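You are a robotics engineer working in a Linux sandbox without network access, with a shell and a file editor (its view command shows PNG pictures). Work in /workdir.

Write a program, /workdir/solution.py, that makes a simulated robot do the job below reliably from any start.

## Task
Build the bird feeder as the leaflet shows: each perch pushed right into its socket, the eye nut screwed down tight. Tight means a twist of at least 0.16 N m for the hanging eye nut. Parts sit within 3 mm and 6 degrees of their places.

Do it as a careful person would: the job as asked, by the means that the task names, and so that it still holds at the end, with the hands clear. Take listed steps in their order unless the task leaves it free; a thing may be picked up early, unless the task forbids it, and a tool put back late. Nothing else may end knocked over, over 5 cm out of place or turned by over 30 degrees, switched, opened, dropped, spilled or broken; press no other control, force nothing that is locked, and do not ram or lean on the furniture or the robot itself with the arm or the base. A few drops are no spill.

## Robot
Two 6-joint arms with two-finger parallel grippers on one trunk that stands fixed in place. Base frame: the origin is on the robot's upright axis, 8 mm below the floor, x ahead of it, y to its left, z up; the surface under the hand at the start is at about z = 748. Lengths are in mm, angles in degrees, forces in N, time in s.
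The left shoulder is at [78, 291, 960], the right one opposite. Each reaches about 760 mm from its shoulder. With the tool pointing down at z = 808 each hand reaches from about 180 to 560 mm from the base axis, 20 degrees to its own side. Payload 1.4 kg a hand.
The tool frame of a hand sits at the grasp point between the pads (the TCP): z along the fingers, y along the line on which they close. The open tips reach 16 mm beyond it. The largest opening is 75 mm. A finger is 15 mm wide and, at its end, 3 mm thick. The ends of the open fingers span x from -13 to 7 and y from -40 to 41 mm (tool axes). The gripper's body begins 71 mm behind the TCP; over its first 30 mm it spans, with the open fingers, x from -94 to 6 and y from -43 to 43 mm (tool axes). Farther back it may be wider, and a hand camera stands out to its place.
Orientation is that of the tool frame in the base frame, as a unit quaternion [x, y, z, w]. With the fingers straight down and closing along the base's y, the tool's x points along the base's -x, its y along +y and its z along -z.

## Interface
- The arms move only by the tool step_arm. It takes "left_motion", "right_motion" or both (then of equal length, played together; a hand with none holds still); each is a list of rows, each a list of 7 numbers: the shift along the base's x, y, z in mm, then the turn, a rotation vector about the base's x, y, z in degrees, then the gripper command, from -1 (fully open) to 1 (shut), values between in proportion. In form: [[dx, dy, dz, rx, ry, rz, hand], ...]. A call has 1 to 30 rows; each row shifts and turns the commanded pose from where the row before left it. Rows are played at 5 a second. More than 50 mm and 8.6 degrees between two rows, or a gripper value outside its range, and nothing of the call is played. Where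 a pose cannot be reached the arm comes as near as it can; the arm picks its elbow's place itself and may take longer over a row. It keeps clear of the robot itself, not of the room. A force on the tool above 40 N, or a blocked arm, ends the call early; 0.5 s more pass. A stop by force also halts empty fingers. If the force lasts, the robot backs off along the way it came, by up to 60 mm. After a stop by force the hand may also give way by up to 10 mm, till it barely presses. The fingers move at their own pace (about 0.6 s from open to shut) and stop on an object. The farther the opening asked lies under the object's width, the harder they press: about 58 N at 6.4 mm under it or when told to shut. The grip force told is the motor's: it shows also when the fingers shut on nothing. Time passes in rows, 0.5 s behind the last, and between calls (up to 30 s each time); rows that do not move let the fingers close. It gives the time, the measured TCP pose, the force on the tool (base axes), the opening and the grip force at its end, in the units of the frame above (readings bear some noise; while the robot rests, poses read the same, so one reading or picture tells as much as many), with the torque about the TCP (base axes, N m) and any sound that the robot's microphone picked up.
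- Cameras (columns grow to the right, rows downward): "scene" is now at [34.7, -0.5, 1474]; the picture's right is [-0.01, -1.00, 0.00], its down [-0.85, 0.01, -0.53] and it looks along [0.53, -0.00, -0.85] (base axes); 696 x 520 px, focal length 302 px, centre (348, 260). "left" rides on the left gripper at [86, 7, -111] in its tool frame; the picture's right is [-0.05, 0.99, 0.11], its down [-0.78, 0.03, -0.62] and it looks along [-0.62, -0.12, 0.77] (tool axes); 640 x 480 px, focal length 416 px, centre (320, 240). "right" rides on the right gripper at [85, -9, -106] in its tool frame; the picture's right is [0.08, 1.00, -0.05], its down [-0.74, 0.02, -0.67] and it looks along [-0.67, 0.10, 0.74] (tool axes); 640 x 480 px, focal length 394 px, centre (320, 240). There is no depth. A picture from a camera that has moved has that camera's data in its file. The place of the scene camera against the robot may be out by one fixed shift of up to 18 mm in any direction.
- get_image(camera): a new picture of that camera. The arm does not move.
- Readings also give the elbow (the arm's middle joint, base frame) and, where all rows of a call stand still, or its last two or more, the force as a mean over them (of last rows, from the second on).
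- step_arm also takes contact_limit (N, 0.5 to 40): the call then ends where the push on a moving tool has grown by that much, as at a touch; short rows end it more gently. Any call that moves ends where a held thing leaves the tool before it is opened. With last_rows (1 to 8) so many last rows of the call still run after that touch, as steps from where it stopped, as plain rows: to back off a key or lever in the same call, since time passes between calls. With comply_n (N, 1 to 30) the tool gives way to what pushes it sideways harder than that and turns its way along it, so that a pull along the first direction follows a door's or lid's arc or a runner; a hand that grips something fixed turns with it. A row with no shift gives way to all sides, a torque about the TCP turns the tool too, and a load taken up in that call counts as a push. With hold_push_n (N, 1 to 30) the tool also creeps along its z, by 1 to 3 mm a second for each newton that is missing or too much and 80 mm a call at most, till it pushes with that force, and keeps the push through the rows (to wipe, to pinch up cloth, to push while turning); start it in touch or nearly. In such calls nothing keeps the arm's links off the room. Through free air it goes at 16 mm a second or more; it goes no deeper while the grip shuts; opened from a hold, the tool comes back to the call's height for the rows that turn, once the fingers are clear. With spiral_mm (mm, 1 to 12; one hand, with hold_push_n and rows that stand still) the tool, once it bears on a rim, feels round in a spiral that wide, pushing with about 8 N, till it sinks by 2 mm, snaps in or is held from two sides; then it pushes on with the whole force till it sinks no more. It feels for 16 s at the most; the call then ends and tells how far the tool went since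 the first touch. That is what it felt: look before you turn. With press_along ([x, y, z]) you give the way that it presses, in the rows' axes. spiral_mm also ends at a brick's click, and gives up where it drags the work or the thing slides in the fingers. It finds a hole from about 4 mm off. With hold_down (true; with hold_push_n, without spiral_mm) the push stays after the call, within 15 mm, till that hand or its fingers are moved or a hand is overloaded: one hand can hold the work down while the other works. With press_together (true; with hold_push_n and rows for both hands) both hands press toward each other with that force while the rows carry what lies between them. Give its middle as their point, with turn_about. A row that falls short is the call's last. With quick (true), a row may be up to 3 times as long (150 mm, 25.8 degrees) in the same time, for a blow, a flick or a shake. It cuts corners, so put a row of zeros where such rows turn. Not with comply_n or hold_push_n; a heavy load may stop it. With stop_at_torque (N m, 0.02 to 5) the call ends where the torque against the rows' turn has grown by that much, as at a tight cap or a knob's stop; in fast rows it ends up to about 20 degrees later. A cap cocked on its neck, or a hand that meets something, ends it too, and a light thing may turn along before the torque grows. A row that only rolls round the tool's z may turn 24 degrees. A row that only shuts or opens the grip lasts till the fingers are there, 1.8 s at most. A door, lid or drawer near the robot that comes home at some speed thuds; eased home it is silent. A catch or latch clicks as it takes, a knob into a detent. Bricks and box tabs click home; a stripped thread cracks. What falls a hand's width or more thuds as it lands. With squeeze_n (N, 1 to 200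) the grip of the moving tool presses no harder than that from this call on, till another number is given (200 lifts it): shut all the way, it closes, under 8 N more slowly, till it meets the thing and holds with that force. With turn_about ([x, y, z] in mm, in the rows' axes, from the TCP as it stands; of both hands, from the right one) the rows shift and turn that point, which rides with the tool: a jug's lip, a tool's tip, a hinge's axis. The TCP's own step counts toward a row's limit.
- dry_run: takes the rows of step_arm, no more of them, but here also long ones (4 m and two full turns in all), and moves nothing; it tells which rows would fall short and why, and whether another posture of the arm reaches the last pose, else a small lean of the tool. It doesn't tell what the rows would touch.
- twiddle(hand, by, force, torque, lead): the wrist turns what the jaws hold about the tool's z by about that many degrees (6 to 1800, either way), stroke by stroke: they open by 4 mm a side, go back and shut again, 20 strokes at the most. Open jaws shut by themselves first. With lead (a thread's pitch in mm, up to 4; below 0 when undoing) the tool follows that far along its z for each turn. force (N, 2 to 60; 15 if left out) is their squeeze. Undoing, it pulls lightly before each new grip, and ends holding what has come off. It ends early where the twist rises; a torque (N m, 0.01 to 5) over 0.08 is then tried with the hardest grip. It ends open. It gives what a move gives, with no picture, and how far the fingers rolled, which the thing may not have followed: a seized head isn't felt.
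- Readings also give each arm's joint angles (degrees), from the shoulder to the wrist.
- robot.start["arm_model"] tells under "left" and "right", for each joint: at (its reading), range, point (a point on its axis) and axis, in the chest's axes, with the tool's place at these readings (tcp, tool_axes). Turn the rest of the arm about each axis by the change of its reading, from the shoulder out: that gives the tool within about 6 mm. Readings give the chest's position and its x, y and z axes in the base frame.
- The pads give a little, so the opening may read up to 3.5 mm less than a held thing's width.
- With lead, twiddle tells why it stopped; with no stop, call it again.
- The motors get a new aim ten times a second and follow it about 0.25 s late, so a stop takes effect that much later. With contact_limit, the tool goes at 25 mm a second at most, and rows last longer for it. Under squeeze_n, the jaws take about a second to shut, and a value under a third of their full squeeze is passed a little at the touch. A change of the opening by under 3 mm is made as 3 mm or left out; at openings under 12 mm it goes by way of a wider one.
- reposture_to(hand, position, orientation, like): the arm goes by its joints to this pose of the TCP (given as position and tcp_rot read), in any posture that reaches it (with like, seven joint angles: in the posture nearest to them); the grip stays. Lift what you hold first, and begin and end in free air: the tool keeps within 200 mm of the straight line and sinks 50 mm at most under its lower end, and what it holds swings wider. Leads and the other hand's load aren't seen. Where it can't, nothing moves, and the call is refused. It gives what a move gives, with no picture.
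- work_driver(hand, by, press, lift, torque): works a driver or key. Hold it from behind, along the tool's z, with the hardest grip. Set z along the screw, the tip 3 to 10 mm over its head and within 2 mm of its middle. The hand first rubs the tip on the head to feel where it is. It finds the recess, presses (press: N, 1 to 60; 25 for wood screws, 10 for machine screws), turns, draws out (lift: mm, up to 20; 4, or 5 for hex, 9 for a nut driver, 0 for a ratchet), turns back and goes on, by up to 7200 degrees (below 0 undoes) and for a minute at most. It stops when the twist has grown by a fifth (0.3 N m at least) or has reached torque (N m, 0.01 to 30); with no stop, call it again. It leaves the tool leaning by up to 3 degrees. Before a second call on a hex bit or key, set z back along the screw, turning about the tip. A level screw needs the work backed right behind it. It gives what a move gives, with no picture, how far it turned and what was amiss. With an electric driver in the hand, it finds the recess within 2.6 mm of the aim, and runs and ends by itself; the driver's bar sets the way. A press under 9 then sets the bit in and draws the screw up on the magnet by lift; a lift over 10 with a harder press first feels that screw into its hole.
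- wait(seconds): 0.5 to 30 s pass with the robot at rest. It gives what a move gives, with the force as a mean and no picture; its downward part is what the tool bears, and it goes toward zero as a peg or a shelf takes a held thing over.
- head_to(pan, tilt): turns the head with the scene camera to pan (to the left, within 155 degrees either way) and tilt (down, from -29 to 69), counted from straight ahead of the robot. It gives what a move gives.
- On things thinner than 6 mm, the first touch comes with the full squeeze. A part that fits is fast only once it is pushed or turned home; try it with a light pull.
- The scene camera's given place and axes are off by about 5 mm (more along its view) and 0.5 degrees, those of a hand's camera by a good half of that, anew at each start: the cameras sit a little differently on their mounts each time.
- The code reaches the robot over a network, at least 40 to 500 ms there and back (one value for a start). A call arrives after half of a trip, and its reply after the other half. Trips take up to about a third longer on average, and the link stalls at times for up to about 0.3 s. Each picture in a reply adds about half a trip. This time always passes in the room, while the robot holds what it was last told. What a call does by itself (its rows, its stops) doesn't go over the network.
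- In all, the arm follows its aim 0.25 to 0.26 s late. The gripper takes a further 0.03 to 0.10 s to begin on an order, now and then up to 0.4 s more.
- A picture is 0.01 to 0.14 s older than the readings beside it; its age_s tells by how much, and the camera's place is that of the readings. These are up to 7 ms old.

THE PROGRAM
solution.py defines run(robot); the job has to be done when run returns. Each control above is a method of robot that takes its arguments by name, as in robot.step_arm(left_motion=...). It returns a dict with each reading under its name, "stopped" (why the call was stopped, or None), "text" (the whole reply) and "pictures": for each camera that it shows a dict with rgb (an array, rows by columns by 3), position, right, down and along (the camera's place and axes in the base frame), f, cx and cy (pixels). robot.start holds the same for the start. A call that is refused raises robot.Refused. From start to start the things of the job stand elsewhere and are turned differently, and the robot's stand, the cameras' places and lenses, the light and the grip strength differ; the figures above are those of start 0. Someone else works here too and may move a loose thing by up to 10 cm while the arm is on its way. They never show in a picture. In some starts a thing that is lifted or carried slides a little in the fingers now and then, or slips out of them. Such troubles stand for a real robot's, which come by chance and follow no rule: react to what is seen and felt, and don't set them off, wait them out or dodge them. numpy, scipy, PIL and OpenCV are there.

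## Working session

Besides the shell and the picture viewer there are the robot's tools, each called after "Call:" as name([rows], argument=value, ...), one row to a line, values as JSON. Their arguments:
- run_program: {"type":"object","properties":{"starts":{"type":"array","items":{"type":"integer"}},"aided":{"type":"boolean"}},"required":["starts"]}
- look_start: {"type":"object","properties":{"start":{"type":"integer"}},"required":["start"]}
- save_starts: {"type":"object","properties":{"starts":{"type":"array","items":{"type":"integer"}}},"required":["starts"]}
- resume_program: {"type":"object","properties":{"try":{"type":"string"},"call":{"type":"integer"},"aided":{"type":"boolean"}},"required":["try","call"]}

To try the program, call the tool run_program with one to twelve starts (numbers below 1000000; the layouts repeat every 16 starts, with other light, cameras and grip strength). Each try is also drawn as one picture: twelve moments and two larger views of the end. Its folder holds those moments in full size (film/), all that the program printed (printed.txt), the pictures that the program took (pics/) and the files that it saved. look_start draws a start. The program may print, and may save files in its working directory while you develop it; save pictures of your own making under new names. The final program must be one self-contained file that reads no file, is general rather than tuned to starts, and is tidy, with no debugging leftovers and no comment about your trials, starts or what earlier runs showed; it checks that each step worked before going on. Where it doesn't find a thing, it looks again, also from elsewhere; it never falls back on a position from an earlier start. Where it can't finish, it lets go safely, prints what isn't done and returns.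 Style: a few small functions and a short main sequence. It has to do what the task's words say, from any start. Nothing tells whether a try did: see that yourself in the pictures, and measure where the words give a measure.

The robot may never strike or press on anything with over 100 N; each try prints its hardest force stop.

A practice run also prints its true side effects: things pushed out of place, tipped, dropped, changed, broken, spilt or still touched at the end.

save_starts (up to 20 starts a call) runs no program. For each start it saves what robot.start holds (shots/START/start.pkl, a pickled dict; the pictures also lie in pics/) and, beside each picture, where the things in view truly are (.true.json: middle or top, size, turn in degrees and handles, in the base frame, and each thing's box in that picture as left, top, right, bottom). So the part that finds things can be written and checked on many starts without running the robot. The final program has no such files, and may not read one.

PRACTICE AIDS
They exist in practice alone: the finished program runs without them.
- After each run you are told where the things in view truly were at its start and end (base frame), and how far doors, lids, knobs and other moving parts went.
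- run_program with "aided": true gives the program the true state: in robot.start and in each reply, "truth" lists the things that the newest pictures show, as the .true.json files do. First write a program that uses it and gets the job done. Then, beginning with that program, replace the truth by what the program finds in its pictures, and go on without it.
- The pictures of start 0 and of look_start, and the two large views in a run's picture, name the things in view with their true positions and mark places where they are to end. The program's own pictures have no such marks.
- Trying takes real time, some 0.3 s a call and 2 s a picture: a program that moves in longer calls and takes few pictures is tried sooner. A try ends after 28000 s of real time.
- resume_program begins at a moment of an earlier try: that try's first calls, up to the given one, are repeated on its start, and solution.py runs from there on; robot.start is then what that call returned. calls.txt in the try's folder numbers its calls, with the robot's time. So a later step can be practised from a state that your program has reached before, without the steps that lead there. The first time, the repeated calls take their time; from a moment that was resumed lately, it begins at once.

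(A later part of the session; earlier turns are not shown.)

```bash
cd /workdir && cat src/d_arm.py src/e_vision.py src/f_world.py
```

```text
# ---------------------------------------------------------------- the arms

JOINT_AXES = np.array([Z, Y, Y, Y, X, Z])
JOINT_SHIFTS = np.array([(0, 0, 0), (20, 0, 0), (0, 0, 264), (-60, 0, 245), (0, 0, 74), (0, 0, 0)])
JOINT_LIMITS = np.array([(-140, -85, 18, -88, -88, -118), (140, 118, 170, 88, 88, 118)])
WRIST_TO_TCP = pose((44, 0, 166.4))
MASSES = [(1, (0, 0, 132), 1.3), (2, (-30, 0, 122), 1.0), (3, (0, 0, 37), 0.4), (5, (4, 0, 66), 1.0)]
BACKLASH = np.array([0.12, 0, 0, 0, 0.06, 0.02])
JOINT_PLAY = (0.06, 0.05, 0.06, 0.1, 0.1, 0.1)
STIFFNESS = np.array([80, 80, 80, 10, 10, 10]) * RAD * 1000
WIDE_OPEN, TCP_ERROR = 75, 6


def link_frames(shoulder, joints):
    """The frames of the six links and of the tool."""
    frames = [shoulder]
    for i in range(6):
        frames.append(frames[-1] @ pose(JOINT_SHIFTS[i], np.multiply.outer(joints[..., i], JOINT_AXES[i])))
    return frames[1:] + [frames[-1] @ WRIST_TO_TCP]


def joint_angles(shoulder, tools):
    """Joint angles for tool poses, and by how many mm each pose lies inside the arm's reach."""
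    wrist = inv(shoulder) @ tools @ inv(WRIST_TO_TCP)
    pan = azimuth(origin(wrist))
    planar = spin(Z, -pan) @ wrist
    euler = Rotation.from_matrix(planar[..., :3, :3].reshape(-1, 3, 3)).as_euler("YXZ", degrees=True)
    pitch, yaw, roll = (angle.reshape(np.shape(pan)) for angle in euler.T)
    out = planar[..., 0, 3] - 20 - 74 * np.sin(pitch * RAD)
    up = planar[..., 2, 3] - 74 * np.cos(pitch * RAD)
    upper, fore, span = 264, np.hypot(60, 245), np.hypot(out, up)
    bend = np.arccos(np.clip((span ** 2 - upper ** 2 - fore ** 2) / (2 * upper * fore), -1, 1))
    lift = (np.arctan2(out, up) - np.arctan2(fore * np.sin(bend), upper + fore * np.cos(bend))) / RAD
    elbow = (bend + np.arctan2(60, 245)) / RAD
    return np.stack([pan, lift, elbow, wrap(pitch - lift - elbow), yaw, roll], -1), upper + fore - span


def gravity_torques(joints):
    frames = link_frames(np.eye(4), joints)
    torques = np.zeros(np.shape(joints))
    for link, centre, mass in MASSES:
        for i in range(1, min(link, 4) + 1):
            lever = apply(frames[link], np.array(centre)) - origin(frames[i])
            torques[..., i] += (np.cross(lever, -0.0098 * mass * Z) * (frames[i][..., :3, :3] @ JOINT_AXES[i])).sum(-1)
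    return torques


def levers(frames, point):
    """How fast each joint moves the point, in mm a radian."""
    return np.stack([np.cross(frame[..., :3, :3] @ axis, point - origin(frame))
                     for frame, axis in zip(frames, JOINT_AXES)], -2)


def yielding(joints, force):
    """By how much the joints' commands must lead for the tool to exert this force."""
    frames = link_frames(np.eye(4), joints)
    return (levers(frames, origin(frames[-1])) * force[..., None, :]).sum(-1) / STIFFNESS


class Lag(Belief):
    """Learns how far the soft joints stay behind their commands, from weight and from friction."""
    LOCAL = np.array([0.03, 0.1, 0.1, 0.2, 0.1, 0.06])
    SCATTER = np.array([0.3, 0.4, 0.6, 0.7, 0.5, 0.5])

    def __init__(self):
        super().__init__(25)
        self.local = self.add(self.LOCAL)
        self.add([0, 0.04, 0.03, 0.2, 0.2, 0] + [0.06] * 6 + [0, 0.015, 0, 0, 0, 0])
        self.mean[12:24] = [0.22, 0.2, 0.2, 0.35, 0.35, 0.3] + [0, 0.06, 0.04, 0, 0, 0]
        self.weight = self.add([0])

    def carry(self, weight):
        self.fade(self.weight, [0.2 * weight], 0)
        self.mean[self.weight] = weight

    def slopes(self, joints, sides):
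        torques = gravity_torques(joints)
        terms = np.broadcast_arrays(1, torques, sides, sides * abs(torques))
        return np.concatenate([term[..., None] * np.eye(6) for term in terms] + [yielding(joints, Z)[..., None]], -1)

    def predict(self, joints, sides):
        """The lag at these angles for joints that slide upward (side 1) or downward (-1)."""
        return self.slopes(joints, sides) @ self.mean

    def learn(self, joints, sides, lag, noise):
        self.observe(self.slopes(joints, sides), (lag - self.predict(joints, sides)).clip(-1, 1), noise * self.SCATTER)


def camera_pose(picture):
    axes = Rotation.from_matrix(np.transpose([picture[key] for key in ("right", "down", "along")]))
    return pose(picture["position"], axes.as_rotvec() / RAD)


class Arm:
    """One arm: what it reads, what it was told, and where its links truly are."""

    def __init__(self, belief, name, start):
        self.belief, self.name, self.load, self.posture = belief, name, None, None
        self.mount = pose((60, 300 if name == "left" else -300, 960))
        self.shoulder = Frame(belief, None, self.mount, (25, 25, 25, 0.5, 0.9, 0.3))
        self.offsets = belief.add((0.5, 0.7, 0.7, 2.5, 2.5, 2.5))
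        self.sag = belief.add((0, 0.03, 0.03, 0.25, 0.3, 0))
        belief.mean[self.sag] = (0, 0.05, 0.03, 0.3, 0.5, 0)
        self.play = belief.add(JOINT_PLAY)
        self.aim = self.reading(start)
        self.joints, self.slack, self.lag = joint_angles(self.mount, self.aim)[0], np.zeros(6), Lag()
        self.command, self.force, self.grip, self.opening = self.joints, np.zeros(3), WIDE_OPEN, WIDE_OPEN
        self.camera_mount = inv(self.aim) @ camera_pose(start["pictures"][name])
        self.camera = Frame(belief, self, self.pose() @ self.camera_mount, (2.5, 2.5, 3.5, 0.3, 0.3, 0.3))
        belief.tighten((inv(adjoint(self.pose())) @ self.jacobian())[:3], np.eye(3) / TCP_ERROR ** 2)

    def reading(self, reply):
        return quaternion_pose(reply[self.name + "_position"], reply[self.name + "_tcp_rot"])

    def follow(self, tool):
        """Takes in a new reading of the tool's pose."""
        joints = joint_angles(self.mount, tool)[0]
        self.slack = np.clip(self.slack - (joints - self.joints), -BACKLASH, BACKLASH)
        self.belief.fade(self.play, JOINT_PLAY, np.exp(-norm(joints - self.joints) / 25))
        self.lag.fade(self.lag.local, Lag.LOCAL, np.exp(-norm(joints - self.joints) / 150))
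        self.joints = joints

    def errors(self, joints):
        mean = self.belief.mean
        return mean[self.offsets] + mean[self.sag] * gravity_torques(joints) + mean[self.play] + self.slack

    def links(self, joints):
        return link_frames(self.shoulder.pose(), joints + self.errors(joints))

    def pose(self):
        return self.links(self.joints)[-1]

    def jacobian(self):
        result = self.shoulder.jacobian()
        twists = np.array([adjoint(link)[:, 3:] @ axis for link, axis in zip(self.links(self.joints), JOINT_AXES)]).T
        result[:, self.offsets] = result[:, self.play] = twists
        result[:, self.sag] = twists * gravity_torques(self.joints)
        return result

    def solve(self, tools):
        """The readings at which the tool truly has these poses, and the room to the arm's limits."""
        (joints, reach), (bare, bare_reach) = (joint_angles(shoulder, tools) for shoulder in (self.shoulder.pose(), self.mount))
        joints = joints - self.errors(joints - self.errors(joints))
        rooms = [np.minimum(angles - JOINT_LIMITS[0], JOINT_LIMITS[1] - angles).min(-1) for angles in (joints, bare)]
        return joints, np.min([rooms[0], reach, rooms[1] + 2, bare_reach], 0)

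    def twist(self, reply):
        """The torque on the tool about the upright. The robot reckons it with the joints as read, not as they are."""
        read, true = (np.c_[levers(links, origin(links[-1])) / 1000, [link[:3, :3] @ axis for link, axis in zip(links, JOINT_AXES)]]
                      for links in (link_frames(self.mount, self.joints), self.links(self.joints)))
        return np.linalg.solve(true, read @ np.r_[reply[self.name + "_contact_force"], reply[self.name + "_torque"]])[5]

    def pieces(self, joints, opening):
        """The convex pieces of arm and hand with their frames; the four finger pieces come first."""
        links = self.links(joints)
        tool = links[-1]
        jaws = [tool @ np.diag([1, side, 1, 1]) @ slide(Y, opening / 2) for side in (1, -1)]
        return ([(hull, jaw) for hull in FINGER for jaw in jaws] + [(hull, tool) for hull in PALM + [BOOM]]
                + [(LENS, tool @ self.camera_mount), (WRIST, links[3]), (FOREARM, links[2]), (UPPER_ARM, links[1])])


# ---------------------------------------------------------------- fitting parts to pictures

GAMMA = 1.6
EDGE_COLOURS = np.array([(0.2, 0.3, 0.1), (-1.5, 1.5, 0), (0, 1, -1)], np.float32)


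def sample(image, pixels):
    pixels = pixels.astype(np.float32)
    return cv2.remap(image, pixels[..., 0], pixels[..., 1], cv2.INTER_LINEAR, borderMode=cv2.BORDER_REPLICATE)


class View:
    """A picture, the camera that took it, and where the robot blocks the sight."""

    def __init__(self, world, picture, camera):
        self.world, self.camera, self.rgb = world, camera, picture["rgb"]
        self.focal, self.centre = picture["f"], np.array([picture["cx"], picture["cy"]]) - 0.5
        self.light = cv2.GaussianBlur(self.rgb.astype(np.float32) ** GAMMA, (0, 0), 0.7)
        self.robot_depth = self.draw_robot()

    def project(self, local):
        return local[..., :2] / np.maximum(local[..., 2:], 1) * self.focal + self.centre

    def draw_robot(self):
        depth = np.full(self.rgb.shape[:2], np.inf, np.float32)
        eye, outlines = inv(self.camera.pose()), []
        for arm in self.world.arms:
            pieces = arm.pieces(arm.joints, arm.opening)
            for hull, frame in pieces[:5] if arm.camera is self.camera else pieces:
                corners = apply(eye @ frame, hull.corners)
                if corners[:, 2].max() > 20:
                    outlines.append((corners[:, 2].min(), self.project(corners).clip(-3000, 3000)))
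        for near, pixels in sorted(outlines, key=lambda outline: -outline[0]):
            cv2.fillConvexPoly(depth, cv2.convexHull(pixels.astype(np.int32)), float(near))
        return cv2.erode(depth, np.ones((9, 9), np.uint8))

    def edges(self, part):
        """The rows of the part's edges that should show in this picture."""
        camera, shape = self.camera.pose(), part.shape()
        eye = apply(inv(shape), origin(camera))
        step = np.clip(4 * norm(eye - CLOUDS[part.kind], axis=1).min() / self.focal, 1.2, 5)
        rows = np.vstack([solid.edges(eye, step) for solid in SHAPES[part.kind]])
        local = apply(inv(camera) @ shape, rows[:, :3])
        pixels = self.project(local)
        keep = (local[:, 2] > 40) & (pixels > 4).all(1) & (pixels < np.array(self.rgb.shape[1::-1]) - 5).all(1)
        if not (part.kind == "perch" and part.parent is self.camera.parent):
            keep[keep] = self.robot_depth[tuple(pixels[keep, ::-1].astype(int).T)] > local[keep, 2]
        for other in self.world.parts:
            if keep.any() and (other.kind != "tube" or other is part):
                back = inv(other.shape())
                for solid in SHAPES[other.kind]:
                    keep[keep] = ~solid.hides(apply(back @ shape, rows[keep, :3]), apply(back, origin(camera)))
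        return rows[keep]

    def outline(self, part, rows):
        """Pixels, outward normals and pixel motion (per shift, turn and growth of the part) of edge rows."""
        shape = inv(self.camera.pose()) @ part.shape()
        local, scale = apply(shape, rows[:, :3]), self.world.scale
        optics = np.concatenate([np.tile(np.eye(2), (len(rows), 1, 1)), -(local[:, :2] / local[:, 2:])[..., None]], 2)
        moves = optics * self.focal / local[:, 2, None, None] @ shape[:3, :3]
        tangents, outward = (np.einsum("nij,nj->ni", moves, rows[:, k:k + 3]) for k in (3, 6))
        normals = unit(tangents[:, ::-1] * (1, -1))
        normals *= np.where((normals * outward).sum(1, keepdims=True) < 0, -1, 1)
        motion = [moves / scale, np.cross(rows[:, None, :3], moves) * RAD, moves @ rows[:, :3, None] / scale]
        return self.project(local), normals, np.concatenate(motion, 2)

    def profiles(self, pixels, normals, reach):
        """Edge strength along each normal, at half-pixel steps from -reach to reach."""
        steps = np.arange(-reach - 0.5, reach + 0.6, 0.5)
        line = pixels[:, None] + steps[:, None] * normals[:, None]
        sideways = normals[:, None, ::-1] * (1, -1)
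        light = np.mean([sample(self.light, line + offset * sideways) for offset in (-1.5, 0, 1.5)], 0)
        level = (cv2.blur(light, (35, 1)) ** (1 / GAMMA) + 15) ** GAMMA
        return norm((light[:, 2:] - light[:, :-2]) / level[:, 1:-1] @ EDGE_COLOURS.T, axis=2) / GAMMA

    def match(self, pixels, normals, reach):
        """The offset to the best edge near each pixel, and the trust in it."""
        strength = self.profiles(pixels, normals, reach + 1)
        steps = np.arange(-reach - 0.5, reach + 0.6, 0.5)
        before, middle, after = strength[:, :-2], strength[:, 1:-1], strength[:, 2:]
        peaks = ((middle >= before) & (middle > after)) * middle
        best = np.arange(len(pixels)), (np.minimum(peaks, 0.12) * np.exp(-(steps / reach) ** 2)).argmax(1)
        bend = np.minimum(before - 2 * middle + after, -1e-9)[best]
        offsets = steps[best[1]] + np.clip(0.25 * (before - after)[best] / bend, -0.5, 0.5)
        return offsets, np.clip(peaks[best] / 0.04 - 0.4, 0, 1)

    def contrast(self, pixels, normals, width):
        """How evenly the inside of each outline differs in colour from its outside."""
        free = np.isinf(self.robot_depth).astype(np.float32)[..., None]
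        tones = np.log(self.rgb.astype(np.float32) + 12)
        tones = np.dstack([tones - 0.7 * tones.mean(2, keepdims=True), free]) * free
        size = int(width) * 2 + 1
        blurred = cv2.blur(tones, (size, size))
        inner, outer = (sample(blurred, pixels + side * width * normals) for side in (-1, 1))
        steps = inner[..., :3] * outer[..., 3:] - outer[..., :3] * inner[..., 3:]
        return norm((steps / (norm(steps, axis=-1, keepdims=True) + 0.2)).mean(1), axis=-1)


def relative_jacobian(view, part):
    """How shift, turn and growth of a part against a camera depend on the belief."""
    motion = inv(adjoint(part.pose())) @ (part.jacobian() - view.camera.jacobian())
    return np.vstack([motion, np.eye(motion.shape[1])[view.world.growth]])


def search(view, part, rows, jacobian):
    """Tries poses all over the part's uncertainty and moves the mean to the one that fits best."""
    belief, rng = view.world.belief, view.world.rng
    values, vectors = np.linalg.eigh(jacobian @ belief.cov @ jacobian.T)
    root = vectors * np.sqrt(np.maximum(values, 0))
    pixels, normals, motion = view.outline(part, rows[::len(rows) // 150 + 1])
    motion = motion @ root
    across = np.einsum("ni,nij->nj", normals, motion)
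    stiffness, axes = np.linalg.eigh(across.T @ across / len(across))
    spread = np.sqrt(np.maximum(stiffness, 1e-9))
    best, blur = np.zeros(7), 1.3 * spread.max()
    while blur > 0.8:
        steps = (rng.normal(size=(900, 7)) * np.minimum(1.3, blur / spread)) @ axes.T
        tries = best + np.vstack([np.zeros(7), steps])
        if blur > 9 and part.kind != "perch" and np.ptp(pixels, axis=0).min() > 25:
            rim = rows[::len(rows) // 150 + 1, 9] > 0
            shifted = pixels[rim] + np.einsum("nij,kj->kni", motion[rim], tries)
            scores = view.contrast(shifted, normals[rim], blur / 4)
        else:
            reach = int(3 * blur + 2)
            strength = np.minimum(view.profiles(pixels + motion @ best, normals, reach), 0.1) * 10
            strength = cv2.GaussianBlur(strength.astype(np.float32), (0, 1), max(blur / 3, 0.8))
            columns = np.rint(2 * ((tries - best) @ across.T + reach)).astype(int).clip(0, 4 * reach)
            scores = strength[np.arange(len(pixels)), columns].mean(1)
        best = tries[(scores * (1 - 0.006 * (tries ** 2).sum(1))).argmax()]
        blur /= 2
    belief.mean = belief.mean + belief.cov @ jacobian.T @ np.linalg.pinv(root, 1e-5).T @ best


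def refine(view, part, rows, jacobian, prior):
    """Pulls the part's edges onto the picture's. Gives the information gained and the share that fits.

    Blur may swell or shrink a silhouette by a part of a pixel, which is fitted along."""
    belief, swelling = view.world.belief, 0
    for reach in (3, 2, 2, 2):
        pixels, normals, motion = view.outline(part, rows)
        offsets, trust = view.match(pixels, normals, reach)
        misfits = offsets - swelling * rows[:, 9]
        weights = trust / (1 + (misfits / (0.3 * reach)) ** 2)
        weights *= 6 * min(1, 25 / (weights.sum() + 1e-9))
        slopes = np.c_[np.einsum("ni,nij->nj", normals, motion), rows[:, 9]]
        normal, pulls = slopes.T @ (slopes * weights[:, None]), slopes.T @ (weights * offsets)
        coupling, before = normal[:7, 7] / (normal[7, 7] + 10), belief.mean
        information, pull = normal[:7, :7] - np.outer(coupling, normal[7, :7]), pulls[:7] - coupling * pulls[7]
        belief.mean = prior + belief.gain(jacobian, information) @ (pull + information @ jacobian @ (before - prior))
        swelling = pulls[7] / (normal[7, 7] + 10) - coupling @ jacobian @ (belief.mean - before)
    return information, np.average((abs(misfits) < 1) * trust, weights=(1 + 2 * rows[:, 9]) * (0.5 + trust))


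def fit(view, part):
    """Updates the belief from one part in one picture, and gives the share of its edges that fit.

    None: it is out of sight. 0: it is not where it was expected."""
    belief, prior = view.world.belief, view.world.belief.mean
    rows = view.edges(part)
    if rows[:, 9].sum() < 20:
        return None
    jacobian = relative_jacobian(view, part)
    search(view, part, rows, jacobian)
    rows = view.edges(part)
    if rows[:, 9].sum() >= 20:
        information, share = refine(view, part, rows, jacobian, prior)
        step = jacobian @ (belief.mean - prior)
        surprise = step @ np.linalg.pinv(jacobian @ belief.cov @ jacobian.T, 1e-10) @ step
        trace(view, part, rows, share, surprise)
        if share > 0.5 and surprise < 40:
            belief.tighten(jacobian, information)
            return share
    belief.mean = prior
    return 0


def fit_all(view, parts):
    """The shares that fit gives for several parts. As a false first fit misleads the rest, other orders are tried too."""
    belief, trials = view.world.belief, []
    before, order = belief.state(), list(parts)
    for _ in range(3):
        belief.restore(before)
        shares = dict.fromkeys(parts) | {part: fit(view, part) for part in order}
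        order = [part for part in order if shares[part] is not None]
        trials.append((sum(shares[part] for part in order), shares, belief.state()))
        if all(shares[part] > 0.74 for part in order):
            break
        order = order[1:] + order[:1]
    _, shares, state = max(trials, key=lambda trial: trial[0])
    belief.restore(state)
    trace_all(view, shares, len(trials))
    return shares


# ---------------------------------------------------------------- the robot in its room

KIT = ["base", "roof", "ring", "ring", "lid", "cone", "tube", "tube"] + ["perch"] * 4 + ["nut"]


class World:
    """The robot's controls together with all that is known about the room."""

    def __init__(self, robot):
        self.robot, self.belief, self.rng = robot, Belief(), np.random.default_rng(0)
        self.growth = self.belief.add([0.04])[0]
        self.table = Frame(self.belief, None, slide(Z, 745), (0, 0, 7, 0, 0, 0))
        self.arms = [Arm(self.belief, name, robot.start) for name in ("left", "right")]
        neck = Frame(self.belief, None, np.eye(4), (9, 9, 9, 0, 0, 0))
        self.head = Frame(self.belief, neck, camera_pose(robot.start["pictures"]["scene"]), (5, 5, 8, 0.6, 0.6, 0.6))
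        self.parts, self.stack, self.retries = [], [], 0
        self.missing = [Part(self, kind, np.eye(4), np.zeros(6)) for kind in KIT]
        self.fixtures, self.grain, self.line = PLATFORM, None, 90
        self.area = ConvexHull(box((420, 620), (-300, 300))).equations

    @property
    def scale(self):
        return 1 + self.belief.mean[self.growth]

    @property
    def level(self):
        return origin(self.table.pose())[2]

    def other(self, arm):
        return self.arms[arm is self.arms[0]]

    def loose(self, *kinds):
        """The parts, of any kind or of these, that lie on the table."""
        return [part for part in self.parts
                if part.parent is self.table and part not in self.stack and part.kind in (kinds or SHAPES)]

    def lose(self, part):
        self.parts.remove(part)
        self.missing.append(part)

    def call(self, control, **arguments):
        reply = getattr(self.robot, control)(**arguments)
        for arm in self.arms:
            arm.follow(arm.reading(reply))
            arm.opening, arm.posture = max(reply[arm.name + "_grip_width"], 0), reply[arm.name + "_joint angles"]
        return reply

    def view(self, arm=None):
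        """A new picture from a hand's camera, or from the head's."""
        name = arm.name if arm else "scene"
        picture = self.robot.get_image(camera=name)["pictures"][name]
        if arm:
            arm.follow(camera_pose(picture) @ inv(arm.camera_mount))
        else:
            self.head.nominal = camera_pose(picture)
        return View(self, picture, arm.camera if arm else self.head)


def look(world, arm, parts=None):
    """Fits the parts, by default all, to a new picture and tells for each whether it was found."""
    return fit_all(world.view(arm), parts or world.parts)


def seek(views, parts, unsettle, doubts):
    """Fits parts to pictures, more widely as long as they fit badly, and tells how well they fit."""
    belief, trials = views[0].world.belief, []
    before = belief.state()
    for doubt in doubts:
        belief.restore(before)
        unsettle(doubt)
        share = np.mean([share for view in views for share in fit_all(view, parts).values() if share is not None] or [0])
        trials.append((share - 0.12 - 0.03 * len(trials) if trials else max(share, 0.5), share, belief.state()))
        if trials[-1][0] > 0.7:
            break
    _, share, state = max(trials, key=lambda trial: trial[0])
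    belief.restore(state)
    note("seek", parts[0].kind, np.array([trial[1] for trial in trials]), "WIDE" * int(share != trials[0][1]))
    return share


def seek_stack(world, views, doubts=(0, 4, 12)):
    """Finds the feeder again, which may have been nudged, and tells how well it fits."""

    def unsettle(doubt):
        world.stack[0].scatter(doubt)
        world.stack[0].loosen((0, 0, 0, 0, 0, doubt * (len(world.stack) > 2)))
        for arm in world.arms:
            world.belief.cov[arm.play, arm.play] += np.square(min(doubt, 6) * np.array(JOINT_PLAY))

    return seek(views, world.stack, unsettle, doubts)
```

```bash
cd /workdir && cat src/g_motion.py
```

```text
# ---------------------------------------------------------------- moving

def obstacles(world, arm, ignore=()):
    """Points on everything that an arm has to keep clear of."""
    other = world.other(arm)
    clouds = [part.cloud() for part in world.parts if part is not arm.load and part not in ignore]
    if other not in ignore:
        clouds += [apply(frame, hull.cloud) for hull, frame in other.pieces(other.joints, other.opening)]
    return np.vstack(clouds + [world.fixtures])


def clearance(world, arm, joints, points, opening=None, loaded=True):
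    """The least distance of an arm from the points and the table, for each row of joint angles."""
    pieces = arm.pieces(joints, arm.opening if opening is None else opening)
    if arm.load and loaded:
        pieces.append((LOADS[arm.load.kind], pieces[4][1] @ arm.load.local()))
    gaps = [np.minimum(hull.distance(frames, points), apply(frames, hull.corners)[..., 2].min(1) - world.level)
            for hull, frames in pieces]
    outward = (spin(Z, -joints[:, 0]) @ link_frames(np.eye(4), joints)[4])[:, 0, 3]
    return np.min(gaps + [outward - 70], 0)


def joint_line(start, goal, step=2.5):
    return np.linspace(start, goal, int(abs((goal - start) * (1, 1, 1, 0.6, 0.5, 0.4)).max() / step) + 2)


def find_path(world, arm, goal, margin=25):
    """Joint waypoints to the goal that keep a margin, as far as both ends allow it."""
    points, ends = obstacles(world, arm), np.array([arm.joints, goal])
    tight = np.minimum(clearance(world, arm, ends, points) - 3, margin)

    def free(start, end):
        line = joint_line(start, end)
        needed = np.minimum((tight + 0.8 * abs(line[:, None] - ends).max(2)).min(1), margin)
        return (clearance(world, arm, line, points) >= needed).all()

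    if free(*ends):
        return [arm.joints, goal]
    trees = [[[end]] for end in ends]
    for attempt in range(400):
        near, far = trees[attempt % 2], trees[1 - attempt % 2]
        route = near[world.rng.integers(len(near))] if attempt > 20 else near[0]
        lean = np.array([0, -12, 0, 0, 0, 0]) + 0.2 * (far[0][0] - route[-1])
        step = world.rng.uniform(0.3, 1.2) * (lean + world.rng.normal(size=6) * (10, 12, 15, 15, 12, 12))
        via = np.clip(route[-1] + step, *JOINT_LIMITS)
        if free(route[-1], via):
            near.append(route + [via])
            for rest in sorted(far, key=lambda rest: norm(rest[-1] - via))[:2]:
                if free(via, rest[-1]):
                    path = near[-1] + rest[::-1]
                    for i in range(len(path) - 2, 0, -1):
                        if free(path[i - 1], path[i + 1]):
                            del path[i]
                    return path[::-1] if attempt % 2 else path
    return None


def rows_to(arm, commands):
    """step_arm rows through joint commands, and the aim they end at. They are rounded as the robot rounds them."""
    rows, aim = [], arm.aim
    for goal in link_frames(arm.mount, commands)[-1]:
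        step = difference(goal, aim)
        rows.append(np.r_[step[:3].round(1), step[3:].round(2), 1 - 2 * arm.grip / WIDE_OPEN].tolist())
        aim = nudged(aim, np.array(rows[-1][:6]))
    return rows, aim


def subdivided(commands, counts):
    return np.vstack([np.linspace(a, b, count + 1)[1:] for a, b, count in zip(commands, commands[1:], counts)])


def compose(commands, forces):
    """Rows and final aim for each arm that goes through joint commands while its force goes over to a given one."""
    lines, counts = {}, 1
    for arm, joints in commands.items():
        joints = np.vstack([arm.command, joints])
        pushes = np.linspace(arm.force, forces.get(arm, arm.force), len(joints))
        lines[arm] = np.clip(joints + yielding(joints, pushes), *JOINT_LIMITS)
        aims = link_frames(arm.mount, lines[arm])[-1]
        lengths = norm(difference(aims[1:], aims[:-1]).reshape(-1, 2, 3), axis=2)
        counts = np.maximum(counts, (lengths / (46, 8.1)).max(1).astype(int) + 1)
    return {arm: rows_to(arm, subdivided(line, counts)) for arm, line in lines.items()}


def play(world, commands, forces={}, **options):
    """Plays rows of joint commands, for one arm or for both."""
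    motions = {}
    for arm, (rows, aim) in compose(commands, forces).items():
        motions[arm.name + "_motion"] = rows
        arm.aim, arm.command, arm.force = aim, commands[arm][-1], forces.get(arm, arm.force) * np.ones(3)
    for first in range(0, len(rows), 30):
        reply = world.call("step_arm", **{key: rows[first:first + 30] for key, rows in motions.items()}, **options)
        if reply["stopped"] or "out of reach" in reply["text"]:
            note("STOPPED", reply["stopped"], [line for line in reply["text"].splitlines() if "out of reach" in line])
            for arm in world.arms:
                take_aim(world, arm)
            raise Trouble(f"a move ended early ({reply['stopped'] or 'out of reach'})")
    return reply


def take_aim(world, arm):
    """Makes the arm's aim known again after a stop: it is set to where the arm is."""
    here = link_frames(arm.mount, arm.joints)[-1]
    position, turn = origin(here).round(1), Rotation.from_matrix(here[:3, :3]).as_quat().round(3)
    arm.aim, arm.command, arm.force = quaternion_pose(position, turn), arm.joints, np.zeros(3)
    with suppress(world.robot.Refused):
        world.call("reposture_to", hand=arm.name, position=position.tolist(), orientation=turn.tolist(), like=arm.posture)


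def bear(world, forces, rows=5, shaken=None):
    """Lets arms push, from where they are, with these forces, or with as much of them as the robot allows."""
    commands = {arm: np.linspace(arm.command, arm.joints + arm.lag.predict(arm.joints, 0), rows + 1)[1:] for arm in forces}
    if shaken:
        commands[shaken] += tremor(rows)
    while max(norm(force) for force in forces.values()) > 2.5:
        trial = world.robot.dry_run(**{arm.name + "_motion": plan[0] for arm, plan in compose(commands, forces).items()})
        if "short by" not in trial["text"]:
            break
        note("DRY", trial["text"][:60])
        forces = {arm: 0.8 * force for arm, force in forces.items()}
    play(world, commands, forces)


def set_jaws(world, arm, opening, **options):
    arm.grip = opening
    play(world, {arm: np.tile(arm.command, (2, 1))}, **options)


def paced(arm, line, pace, turn):
    """Thins a dense line of joint angles out to rows of at most that shift and turn, which start and end gently."""
    tools = link_frames(arm.mount, line)[-1]
    steps = difference(tools[1:], tools[:-1])
    progress = np.r_[0, np.cumsum(np.maximum(norm(steps[:, :3], axis=1) / pace, norm(steps[:, 3:], axis=1) / turn))]
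    count = int(progress[-1] + 2)
    speeds = np.minimum(np.minimum(np.arange(count), np.arange(count)[::-1]) + 1, 2)
    where = np.cumsum(speeds) / speeds.sum() * progress[-1]
    return np.transpose([np.interp(where, progress, angles) for angles in line.T])


def led(arm, legs):
    """Commands that lead the joints along legs of rows, ahead of them by their lag, and the last leg's sides."""
    starts = [arm.joints] + [leg[-1] for leg in legs]
    sides = [np.clip((leg[-1] - start) / 0.15, -1, 1) for leg, start in zip(legs, starts)]
    return np.vstack([leg + arm.lag.predict(leg, side) for leg, side in zip(legs, sides)]), sides[-1]


def move_freely(world, arm, commands, sides, noise):
    """Plays commands that should touch nothing, and learns from where the joints come to rest."""
    play(world, {arm: commands})
    miss = difference(*link_frames(arm.mount, np.array([arm.command - arm.lag.predict(arm.joints, sides), arm.joints]))[-1])
    if norm(miss[:3]) > 18 or norm(miss[3:]) > 4:
        note("LAG", miss)
        take_aim(world, arm)
        raise Trouble(f"the {arm.name} arm is held back")
    arm.lag.learn(arm.joints, sides, arm.command - arm.joints, noise)


def travel(world, arm, goal, polite=True):
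    """Goes through free air to these joint angles. If polite, an idle arm that is in the way is parked first."""
    path = find_path(world, arm, goal)
    if not path and polite and world.other(arm).grip:
        hover(world, world.other(arm), polite=False)
        path = find_path(world, arm, goal)
    path = path or find_path(world, arm, goal, 12)
    if not path:
        raise Trouble(f"there is no free way for the {arm.name} arm")
    move_freely(world, arm, *led(arm, [paced(arm, joint_line(*leg), 40, 7.5) for leg in zip(path, path[1:])]), 1)


def straight(arm, tool, pace):
    """Legs of rows that take the tool straight to a true pose, at a pace in mm a row."""
    way = difference(tool, arm.pose())
    shares = np.linspace(0, 1, int(norm(way * (1, 1, 1, 3, 3, 3)) / 30) + 2)[1:, None]
    line = arm.solve(nudged(np.array([arm.pose()] * len(shares)), shares * way))[0]
    rows = paced(arm, np.vstack([arm.joints, line]), pace, 6)
    return np.array_split(rows, min(len(shares), len(rows)))


def glide(world, arm, tool, pace=12):
    """Goes straight to a tool pose, to within a few millimetres."""
    return play(world, {arm: led(arm, straight(arm, tool, pace))[0]})


def tremor(count):
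    """Offsets for so many rows that shake the joints loose from their friction, fading toward the end."""
    sizes = np.minimum(1.05 + 0.16 * np.arange(count), 2.5) * (-1) ** np.arange(count)
    return np.outer(np.r_[0, sizes[1:]][::-1], (0.25, 0.6, -0.45, 0.4, 0.4, 0.3))


def settle(world, arm, tool, tolerance=2, tries=3):
    """Goes straight and exactly to a tool pose, and tells by how much it is still off."""
    if arm.solve(tool)[1] < -2:
        raise Trouble(f"a place is out of the {arm.name} arm's reach")
    for _ in range(tries):
        line = straight(arm, tool, 8)
        goal = line[-1][-1]
        if norm(origin(tool) - origin(arm.pose())) > 10:
            approach, rest = led(arm, line)[0], np.tile(goal, (11, 1))
        else:
            approach, rest = np.zeros((0, 6)), np.vstack([np.linspace(arm.joints, goal, 5)] + [goal] * 9)
        move_freely(world, arm, np.vstack([approach, rest + arm.lag.predict(goal, 0) + tremor(len(rest))]), 0, 0.28)
        error = norm(origin(tool) - origin(arm.pose()))
        note("settle", difference(tool, arm.pose()))
        if error < tolerance:
            break
    return error


def stir(world, arm, way, radius):
    """Shakes the tool round in a spiral across the way that it presses, so that its load finds a hole."""
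    phase = np.linspace(0, 1, 30)
    offsets = spin(way, 900 * phase)[:, :3, :3] @ unit(np.cross(way, X + Z)) * radius * np.sin(np.pi * phase)[:, None]
    play(world, {arm: arm.command + arm.solve(pose(offsets) @ arm.pose())[0] - arm.joints + tremor(30)})


def hover(world, arm, outward=95, radius=220, polite=True):
    """Takes a hand above everything on the table; by default off to its side, where it hides nothing."""
    heading = outward if arm.name == "left" else -outward
    tool = arm.mount @ spin(Z, heading) @ pose((radius, 0, 105)) @ aimed(0, 20)
    travel(world, arm, joint_angles(arm.mount, tool)[0], polite)


SIGHT = 24


def viewpoints(world, arm, target, distances, elevations, points, margin=25):
    """Free joint angles from which the hand's camera sees the target, with their headings and elevations."""
    heading, distance, elevation = grid(np.arange(-130, 131, 10), distances, elevations)
    sight = spin(Y, -SIGHT)[:3, 2]
    tools = pose(target) @ aimed(heading, 90 - SIGHT - elevation) @ slide(sight, -distance) @ pose(-origin(arm.camera_mount))
    joints, room = arm.solve(tools)
    keep = room > 9
    if keep.any():
        keep[keep] = clearance(world, arm, joints[keep], points, WIDE_OPEN) > margin
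    return joints[keep], heading[keep], distance[keep], elevation[keep]


def body_cloud(arm, tools):
    """Points on the arm for each of the tool poses."""
    pieces = arm.pieces(arm.solve(np.array(tools))[0], WIDE_OPEN)
    return thinned(np.vstack([apply(frames, hull.cloud).reshape(-1, 3) for hull, frames in pieces]), 20)


def ease(world, arm, stages, points, opening, loaded=False):
    """How roomy each candidate is through all its stages (tool poses): above zero it can be done."""
    joints, room = zip(*(arm.solve(tools) for tools in stages))
    score = np.minimum(np.min(room, 0) - 3, 12)
    for stage in joints:
        good = score > 0
        if good.any():
            score[good] = np.minimum(score[good], clearance(world, arm, stage[good], points, opening, loaded))
    return score + 0.02 * np.minimum(np.min(room, 0), 40) * (score > 0)


def in_sight(eyes, target, points):
    """Which of the eyes see the target past all the points."""
    ranges = np.arange(45, 185, 5)
    gaps = cKDTree(points).query(target + unit(eyes - target)[:, None] * ranges[:, None], distance_upper_bound=20)[0]
    return (gaps > 3 + 0.08 * ranges).all(1)


def stand_by(world, arm, target, bearing, keep_out=np.zeros((0, 3))):
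    """Takes an arm to where its camera sees the target across the bearing, and clear of the keep_out points."""
    points = np.vstack([obstacles(world, arm), keep_out])
    joints, heading, distance, elevation = viewpoints(world, arm, target, (190, 240, 300, 390), (5, 20, 35, 55), points)
    if len(joints):
        eyes = origin(arm.links(joints)[-1] @ arm.camera_mount)
        across = norm(np.cross(unit(eyes - target), spin(Z, bearing)[:3, 0]), axis=1)
        clear = in_sight(eyes, target, np.vstack([obstacles(world, arm, [world.other(arm)]), keep_out]))
        scores = across ** 2 / distance * (1 - abs(elevation - 15) / 80) * (0.1 + clear)
        for i in np.argsort(-scores)[:3]:
            if find_path(world, arm, joints[i]):
                note("stand by", heading[i], distance[i], elevation[i], scores[i] * 200)
                return travel(world, arm, joints[i])
    hover(world, arm)


def make_way(world, arm, keep_out):
    """Parks an arm if it is near the keep_out points."""
    if min(hull.distance(frames, keep_out) for hull, frames in arm.pieces(arm.joints[None], arm.opening)) < 40:
        hover(world, arm)
```

```bash
cd /workdir && cat src/h_handling.py src/i_stack.py
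```

```text
# ---------------------------------------------------------------- taking and placing parts

# How a part is held: the fingertips' height, how much higher they may be at full stretch, how deep they reach past
# its axis, its width, the jaws' opening around it, its weight, and how far the fingers lean while it is built in.
Hold = namedtuple("Hold", "height headroom depth width opening weight pitches", defaults=[(46, 52, 55, 58, 61, 64)])
HOLDS = {
    "base": Hold(35, 0, 11, 6, 30, 0, (58, 61, 64)),
    "cone": Hold(20.5, 8, 11, 15, 35, 0.3),
    "ring": Hold(32, 8, 15, 58, 75, 1.6),
    "tube": Hold(28, 11, 15, 58, 75, 0.45),
    "lid": Hold(13.5, 3.5, 10, 18, 38, 0.5),
    "roof": Hold(23, 5, 11, 23, 43, 0.8),
    "nut": Hold(3.5, 0, 8, 20, 62, 0.6, (60, 68, 76)),
    "perch": Hold(0, 0, 6.5, 8, 19, 0.05, (16, 24, 32, 40)),
}
# The turns of a part that make no difference to its place.
TURNS = {kind: spin(Z, np.arange(0, 360, 10)) for kind in SHAPES} | {
    "ring": spin(Z, (0, 180)), "perch": (spin(X, np.arange(0, 360, 15))[:, None] @ spin(Z, (0, 180))).reshape(-1, 4, 4)}
IN_HAND = np.array([1.3, 1.3, 1.3, 2.5, 2.5, 2.5])


def backed(tools, length):
    return tools @ slide(Z, -length)


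def raised(tools, height):
    return slide(Z, height) @ tools


def poised(kind, tools):
    """The tool poses from which the last stretch to these grips begins."""
    if kind != "perch":
        return backed(tools, 22)
    return pose(14 * unit(Z - tools[..., 2:3, 1] * tools[..., :3, 1])) @ tools


def carrying(arm, place):
    """The tool pose at which the arm's load is at this place."""
    return place @ inv(arm.load.local())


def crossing(heading, pitch, height, depth):
    """Tool poses whose fingers cross a part's z axis at this height and end so deep behind it."""
    return slide(Z, height) @ aimed(heading, pitch) @ slide(Z, depth - 16)


def upright_grips(heading, pitch, height, depth):
    """Like crossing, for the height of the fingers' lowest corner."""
    return crossing(heading, pitch, height + depth * np.cos(pitch * RAD) + 5.5 * np.sin(pitch * RAD), depth)


def building_grips(world, kind):
    """Tool poses in a part's frame: a row for each of its turns, a column for each style of grip."""
    height, depth = HOLDS[kind].height * world.scale, HOLDS[kind].depth
    offset, pitch = grid({"ring": np.arange(-90, 90, 10), "perch": (-16, -11, -5)}.get(kind, [0]), HOLDS[kind].pitches)
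    if kind == "perch":
        return TURNS[kind][:, None] @ slide(X, offset) @ crossing(0, pitch, height, depth)
    return TURNS[kind][:, None] @ (crossing if kind == "nut" else upright_grips)(offset, pitch, height, depth)


def carrying_grips(world, kind, stretched):
    """Tool poses in the frame of a part that is only to be shifted; stretched ones are less sure but reach farther."""
    if kind == "nut":
        heading, pitch = grid((-15, 0, 15, 75, 105, 165, 180, 195, 255, 285) if stretched else (90, 270), (0, 20, 35, 45, 50))
        middle = slide(Y, (-22 + 14 * abs(np.sin(heading * RAD))) * world.scale)
        return inv(lying(world, kind)) @ middle @ upright_grips(heading, pitch, 1, 8)
    if kind == "perch":
        return crossing(*grid((0, 180), (0, 20, 40)), 0, 7)
    hold = HOLDS[kind]
    height, depth = (hold.height + hold.headroom, 6) if stretched else (hold.height, hold.depth)
    return upright_grips(*grid(np.arange(0, 360, 10), (0, 20, 40, 52, 58, 63, 67)), height * world.scale, depth)


def lying(world, kind):
    """The pose of a part that rests on the table at its origin."""
    return pose((0, 0, 13.9 * world.scale), 106 * X) if kind == "nut" else slide(Z, 4 * world.scale * (kind == "perch"))


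def scenery(world, *ignore):
    """Points on everything but the arms and the ignored parts."""
    return np.vstack([part.cloud() for part in world.parts if part not in ignore] + [world.fixtures])


def taking_ease(world, arm, part, place, grips):
    tools = place @ grips
    stages = [tools, poised(part.kind, tools), backed(tools, 70), raised(tools, 45)]
    return ease(world, arm, stages, scenery(world, part), HOLDS[part.kind].opening)


def placing_poses(stages, grips):
    """The tool poses that take a part through its stages and then leave it."""
    return [stage @ grips for stage in stages] + [backed(stages[-1] @ grips, 70)]


def wanted_grips(world, arm, kind, stages, points):
    """The grips with which an arm can take a part through these stages, and how easily."""
    grips = building_grips(world, kind)
    worth = ease(world, arm, placing_poses(stages, grips.reshape(-1, 4, 4)), points, HOLDS[kind].opening)
    worth = worth.reshape(len(grips), -1).max(0)
    return grips[:, worth > 0].reshape(-1, 4, 4), np.tile(worth[worth > 0], len(grips))


def best_turn(world, arm, stages, grip, points):
    """The turn of the load with which it goes through its stages most easily."""
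    turns = TURNS[arm.load.kind]
    return turns[ease(world, arm, placing_poses(stages, turns @ grip), points, HOLDS[arm.load.kind].opening).argmax()]


def best_grip(world, part, place, wanted):
    """Score, arm and grip for taking a part from a place. wanted gives each arm's grips and their worth."""
    best = 0, None, None
    for arm, (grips, worth) in wanted.items():
        if len(grips):
            if part.kind == "perch" and origin(place)[2] < world.level + 9:
                grips = backed(grips, 5.6 / np.maximum(-(place @ grips)[:, 2, 2], 0.6))
            taking = taking_ease(world, arm, part, place, grips)
            score = np.minimum(taking, worth) + 0.1 * (taking + worth) * (np.minimum(taking, worth) > 0)
            if score.max() > best[0]:
                best = score.max(), arm, grips[score.argmax()]
    return best


def free_places(world, part, count):
    """Some poses in which the part could lie on the table, well away from everything else."""
    spots = box(np.arange(240, 700, 10), np.arange(-500, 501, 10), [0])
    radius = np.ptp(CLOUDS[part.kind], axis=0).max() / 2
    gaps = cKDTree(scenery(world, part)[:, :2]).query(spots[:, :2])[0] - radius
    spots = spots[(gaps > 22) & (((spots + Z) @ world.area.T).max(1) < -radius / 2)]
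    if not len(spots):
        return []
    yaws = np.outer(world.rng.uniform(0, 360, count), Z)
    return world.table.pose() @ pose(world.rng.choice(spots, count), yaws) @ lying(world, part.kind)


def clasp(world, arm, part, grip, squeeze):
    """Shuts the jaws on a part; grip is the tool's pose in the part's frame."""
    arm.grip, loose = HOLDS[part.kind].opening, part in world.loose()
    travel(world, arm, arm.solve(backed(part.pose() @ grip, 70))[0])
    if loose:
        part.scatter(2, 4)
    view = world.view(arm)
    if (fit_all(view, world.parts)[part] or 0) < 0.55 and loose:
        world.lose(part)
        detect(view, part, 1.8)
        raise Trouble(f"the {part.kind} is not where it was")
    settle(world, arm, poised(part.kind, part.pose() @ grip), 3)
    look(world, arm, [part])
    reached = settle(world, arm, part.pose() @ grip) < 4.5
    if reached:
        on_table = apply(arm.pose(), FINGER[0].corners)[:, 2].min() < world.level + 3
        if on_table:
            bear(world, {arm: -2 * Z}, 2)
        set_jaws(world, arm, 0, squeeze_n=squeeze)
        if on_table:
            bear(world, {arm: 0}, 2)
    note("grip", part.kind, arm.opening, difference(part.pose() @ grip, arm.pose()))
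    if not reached or arm.opening < HOLDS[part.kind].width * world.scale - 4:
        let_go(world, arm, part.kind)
        if loose:
            world.lose(part)
        raise Trouble(f"the jaws missed the {part.kind}")


def let_go(world, arm, kind):
    arm.lag.carry(0)
    bear(world, {arm: 0}, 3)
    set_jaws(world, arm, HOLDS[kind].opening)
    glide(world, arm, backed(arm.pose(), 70))


def grasp(world, arm, part, grip):
    """Takes hold of a part in order to move it."""
    tool = part.pose() @ grip
    make_way(world, world.other(arm), body_cloud(arm, [tool, backed(tool, 70), raised(tool, 45)]))
    clasp(world, arm, part, grip, 40 if part.kind == "perch" else 25)
    part.put(arm, part.pose(), IN_HAND)
    arm.load = part
    arm.lag.carry(HOLDS[part.kind].weight)
    centre_load(arm)


def lift(world, arm):
    """Draws the load out of a socket, up off the rod, or just clear of the table."""
    offset = origin(arm.load.pose()) - world.stack[0].point(0, 0, ROD_TOP + 25)
    if arm.load.kind == "perch" and norm(offset[:2]) < 95 and origin(arm.load.pose())[2] > world.level + 12:
        glide(world, arm, slide(unit(offset * (1, 1, 0)), 100 - norm(offset[:2])) @ arm.pose(), 4)
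    if offset[2] < 0:
        glide(world, arm, raised(arm.pose(), -offset[2] if norm(offset[:2]) < 25 else 45))


def centre_load(arm):
    """Tells the belief that the jaws keep the axis of their load in the plane midway between them."""
    local, axis = arm.load.local(), X if arm.load.kind == "perch" else Z
    points = np.outer(origin(inv(local)) @ axis + np.array([-30, 30]), axis)
    jacobian = np.zeros((2, len(arm.belief.mean)))
    jacobian[:, arm.load.index] = np.c_[[local[1, :3]] * 2, np.cross(points, local[1, :3]) * RAD]
    arm.belief.observe(jacobian, -apply(local, points)[:, 1], (1, 1))


def release(world, arm, place, parent=None, spread=None):
    """Lets go of the load, which is then at about this place, on another part or on the table."""
    part, arm.load = arm.load, None
    if parent:
        part.put(parent, place, spread)
    else:
        part.lay(place, 3)
    let_go(world, arm, part.kind)


def set_down(world, arm, place):
    """Puts the load down at a place on the table."""
    make_way(world, world.other(arm), body_cloud(arm, [carrying(arm, place), backed(carrying(arm, place), 70)]))
    travel(world, arm, arm.solve(carrying(arm, raised(place, 45)))[0])
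    look(world, arm)
    glide(world, arm, carrying(arm, raised(place, -2)), 5)
    release(world, arm, place)
    look(world, arm)


def relay(world, part, rating):
    """Carries a part to the place on the table that rating likes best."""
    for stretched in (False, True):
        grips = carrying_grips(world, part.kind, stretched)
        scores = {arm: taking_ease(world, arm, part, part.pose(), grips) for arm in world.arms}
        if np.max(list(scores.values())) > 0:
            break
    takers = {arm: (grips[score > 0], score[score > 0]) for arm, score in scores.items()}
    plans = []
    for place in free_places(world, part, 150):
        score, arm, grip = best_grip(world, part, place, takers)
        if score > 0:
            plans.append((min(score + 5, rating(place)), arm, grip, place))
        if sum(plan[0] > 1 for plan in plans) > 8:
            break
    score, arm, grip, place = max(plans, key=lambda plan: plan[0], default=[0] * 4)
    if score <= 0:
        raise Trouble(f"there is no way to shift the {part.kind}")
    note("RELAY", part.kind, score, arm.name, origin(place), azimuth(place[:3, 0]), len(plans))
    grasp(world, arm, part, grip)
    lift(world, arm)
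    set_down(world, arm, place)


def fetch(world, part, wanted):
    """Gets a part into a hand by one of the wanted grips, by way of another place if need be."""
    for _ in range(3):
        score, arm, grip = best_grip(world, part, part.pose(), wanted)
        if score > 0:
            note("FETCH", part.kind, score, arm.name, azimuth((part.pose() @ grip)[:3, 2]), np.arccos(-grip[2, 2]) / RAD)
            grasp(world, arm, part, grip)
            lift(world, arm)
            return arm, grip
        relay(world, part, lambda place: best_grip(world, part, place, wanted)[0])
    raise Trouble(f"the {part.kind} cannot be taken the right way")


def watch(world, arm):
    """Looks with both hands at the feeder, and at the load, which may have slid."""

    def unsettle(doubt):
        arm.load.loosen(doubt * IN_HAND)
        centre_load(arm)

    views = [world.view(eye) for eye in (arm, world.other(arm))]
    if not seek_stack(world, views):
        raise Trouble("the feeder is not where it was")
    seek(views[::-1] if arm.load.kind == "perch" else views, [arm.load], unsettle, (0.3, 2, 5))
    note("watch", world.belief.mean[arm.load.index])


def line_up(world, arm, place, lead, way, tolerance):
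    """Brings the load to 5 mm short of place(), until its lead point is seen to lie on the line along way."""
    for attempt in range(6):
        settle(world, arm, carrying(arm, slide(way, -5) @ place()), 1.3)
        watch(world, arm)
        miss = apply(place(), lead) - apply(arm.load.pose(), lead)
        note("line up", miss)
        if norm(np.cross(miss, way)) < tolerance * (1 + attempt / 4):
            break


def enter(world, arm, place, lead, way, tolerance):
    """Feels the load, lead point first, into an opening that it meets at place() on its way."""

    def depth():
        return (apply(arm.load.pose(), lead) - apply(place(), lead)) @ way

    for attempt in range(5):
        line_up(world, arm, place, lead, way, tolerance)
        settle(world, arm, carrying(arm, slide(way, 2.5) @ place()), tries=1)
        note("thrust", depth())
        bear(world, {arm: 2 * way}, 3)
        for radius in (2, 4):
            note("pressed", depth())
            if depth() < 4:
                stir(world, arm, way, radius)
        bear(world, {arm: 0}, 2)
        note("entered", depth(), apply(arm.load.pose(), lead) - apply(place(), lead))
        if depth() > 3.3:
            watch(world, arm)
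            if depth() > 2.5 and norm(np.cross(apply(arm.load.pose(), lead) - apply(place(), lead), way)) < 5:
                return
        glide(world, arm, slide(way, -6 - depth()) @ arm.pose(), 4)
        world.stack[0].scatter(0.5)
        watch(world, arm)
    raise Trouble(f"the {arm.load.kind} does not go in")


# ---------------------------------------------------------------- the stack on the rod

# The height of each part's foot in the stack; for the nut, where its thread begins.
SEATS = (0, 3.9, 4.7, 55.9, 99.3, 150.5, 192.8, 199.3, ROD_TOP - 8)
# Where the narrow bores begin over the foot, and how deep the wide parts reach into each other.
BORES, SPIGOT = {"cone": 0, "lid": 0, "roof": 19.9, "nut": 0}, 6.5
ON_ROD = np.array([0.5, 0.5, 3, 2, 2, 3])


def on_rod(world, height):
    return pose(origin(world.stack[0].pose()) + height * world.scale * Z, world.line * Z)


def rod_stages(world, kind):
    """The next part's poses on its way from over the rod down to where it is let go."""
    heights = np.linspace(ROD_TOP + 28 - BORES.get(kind, 0), SEATS[len(world.stack)] + 4 * (kind == "nut"), 4)
    return [on_rod(world, height) for height in heights]


def attend(world, arm, target, tools):
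    """Goes to the first of the tool poses and lets the other arm watch the target from the side."""
    keep_out = body_cloud(arm, tools)
    make_way(world, world.other(arm), keep_out)
    travel(world, arm, arm.solve(tools[0])[0])
    stand_by(world, world.other(arm), target, azimuth(target - origin(tools[-1] @ arm.camera_mount)), keep_out)


def station(world, arm, height, turn):
    """The load's pose at a height on the rod, provided that the hand can still take it all the way down."""
    lowest = carrying(arm, rod_stages(world, arm.load.kind)[-1] @ turn)
    if ease(world, arm, [lowest[None]], scenery(world, arm.load), arm.opening) < -0.5 - 1.5 * world.retries:
        raise Trouble(f"the {arm.load.kind} has slid too far in the fingers")
    return on_rod(world, height) @ turn


def thread(world, part):
    """Fetches a part, takes it over the rod and sets it on the stack."""
    kind, seat, stages, points = part.kind, SEATS[len(world.stack)], rod_stages(world, part.kind), scenery(world, part)
    arm, grip = fetch(world, part, {arm: wanted_grips(world, arm, kind, stages, points) for arm in world.arms})
    turn = best_turn(world, arm, stages, grip, points)
    focus = origin(on_rod(world, ROD_TOP - 10 if kind in BORES else seat + 15))
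    attend(world, arm, focus, placing_poses(rod_stages(world, kind), turn @ inv(part.local())))
    watch(world, arm)
    if kind not in BORES:
        glide(world, arm, carrying(arm, station(world, arm, seat + 45, turn)), 15)
        watch(world, arm)
    meeting = ROD_TOP - BORES[kind] if kind in BORES else seat + SPIGOT
    enter(world, arm, lambda: station(world, arm, meeting, turn), BORES.get(kind, 0) * Z, -Z, 1.2)
    if kind != "nut":
        if kind in BORES:
            glide(world, arm, carrying(arm, station(world, arm, seat + 10, turn)), 15)
        glide(world, arm, carrying(arm, station(world, arm, seat - 2, turn)), 3)
        bear(world, {arm: -2 * Z}, 3)
        note("seat", difference(part.pose(), on_rod(world, seat) @ turn))
    release(world, arm, on_rod(world, seat) @ turn, world.stack[0], ON_ROD)
    world.stack[0].scatter(1)


def accept(world, part):
    """Looks whether a part on the rod is on its seat, and if so counts it to the stack."""
    seat, views = SEATS[len(world.stack)], [world.view(eye) for eye in world.arms]
    seek_stack(world, views)
    if not seek(views, [part], lambda doubt: part.loosen(doubt * ON_ROD), (0, 3, 8)):
        world.lose(part)
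        raise Trouble(f"the {part.kind} is not on the rod")
    local = inv(on_rod(world, seat)) @ part.pose()
    excess, lean, yaw = local[2, 3] - 4 * (part.kind == "nut"), np.arccos(min(local[2, 2], 1)) / RAD, azimuth(local[:3, 0])
    note("PLACED", part.kind, origin(local), lean, yaw)
    if excess > 2 + 0.4 * world.retries or lean > 4 + world.retries or part.kind == "ring" and abs(wrap(yaw, 180)) > 7:
        return False
    part.put(world.stack[0], raised(on_rod(world, seat), local[2, 3]) @ spin(Z, yaw), (0.6, 0.6, 0.5, 0.2, 0.2, 2))
    world.stack.append(part)
    return True


def stack(world, kind):
    """Adds the next part to the stack. One that was left on the rod in a mishap is looked at first."""
    base = world.stack[0]
    begun = [part for part in world.parts if part.parent is base and part not in world.stack]
    part = min(begun or world.loose(kind), key=lambda part: norm(origin(part.pose()) - origin(base.pose())))
    if begun:
        for arm in world.arms:
            stand_by(world, arm, part.point(0, 0, 15), 0)
        if accept(world, part):
            return
    thread(world, part)
    if not accept(world, part):
        raise Trouble(f"the {kind} is not on its seat")
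```

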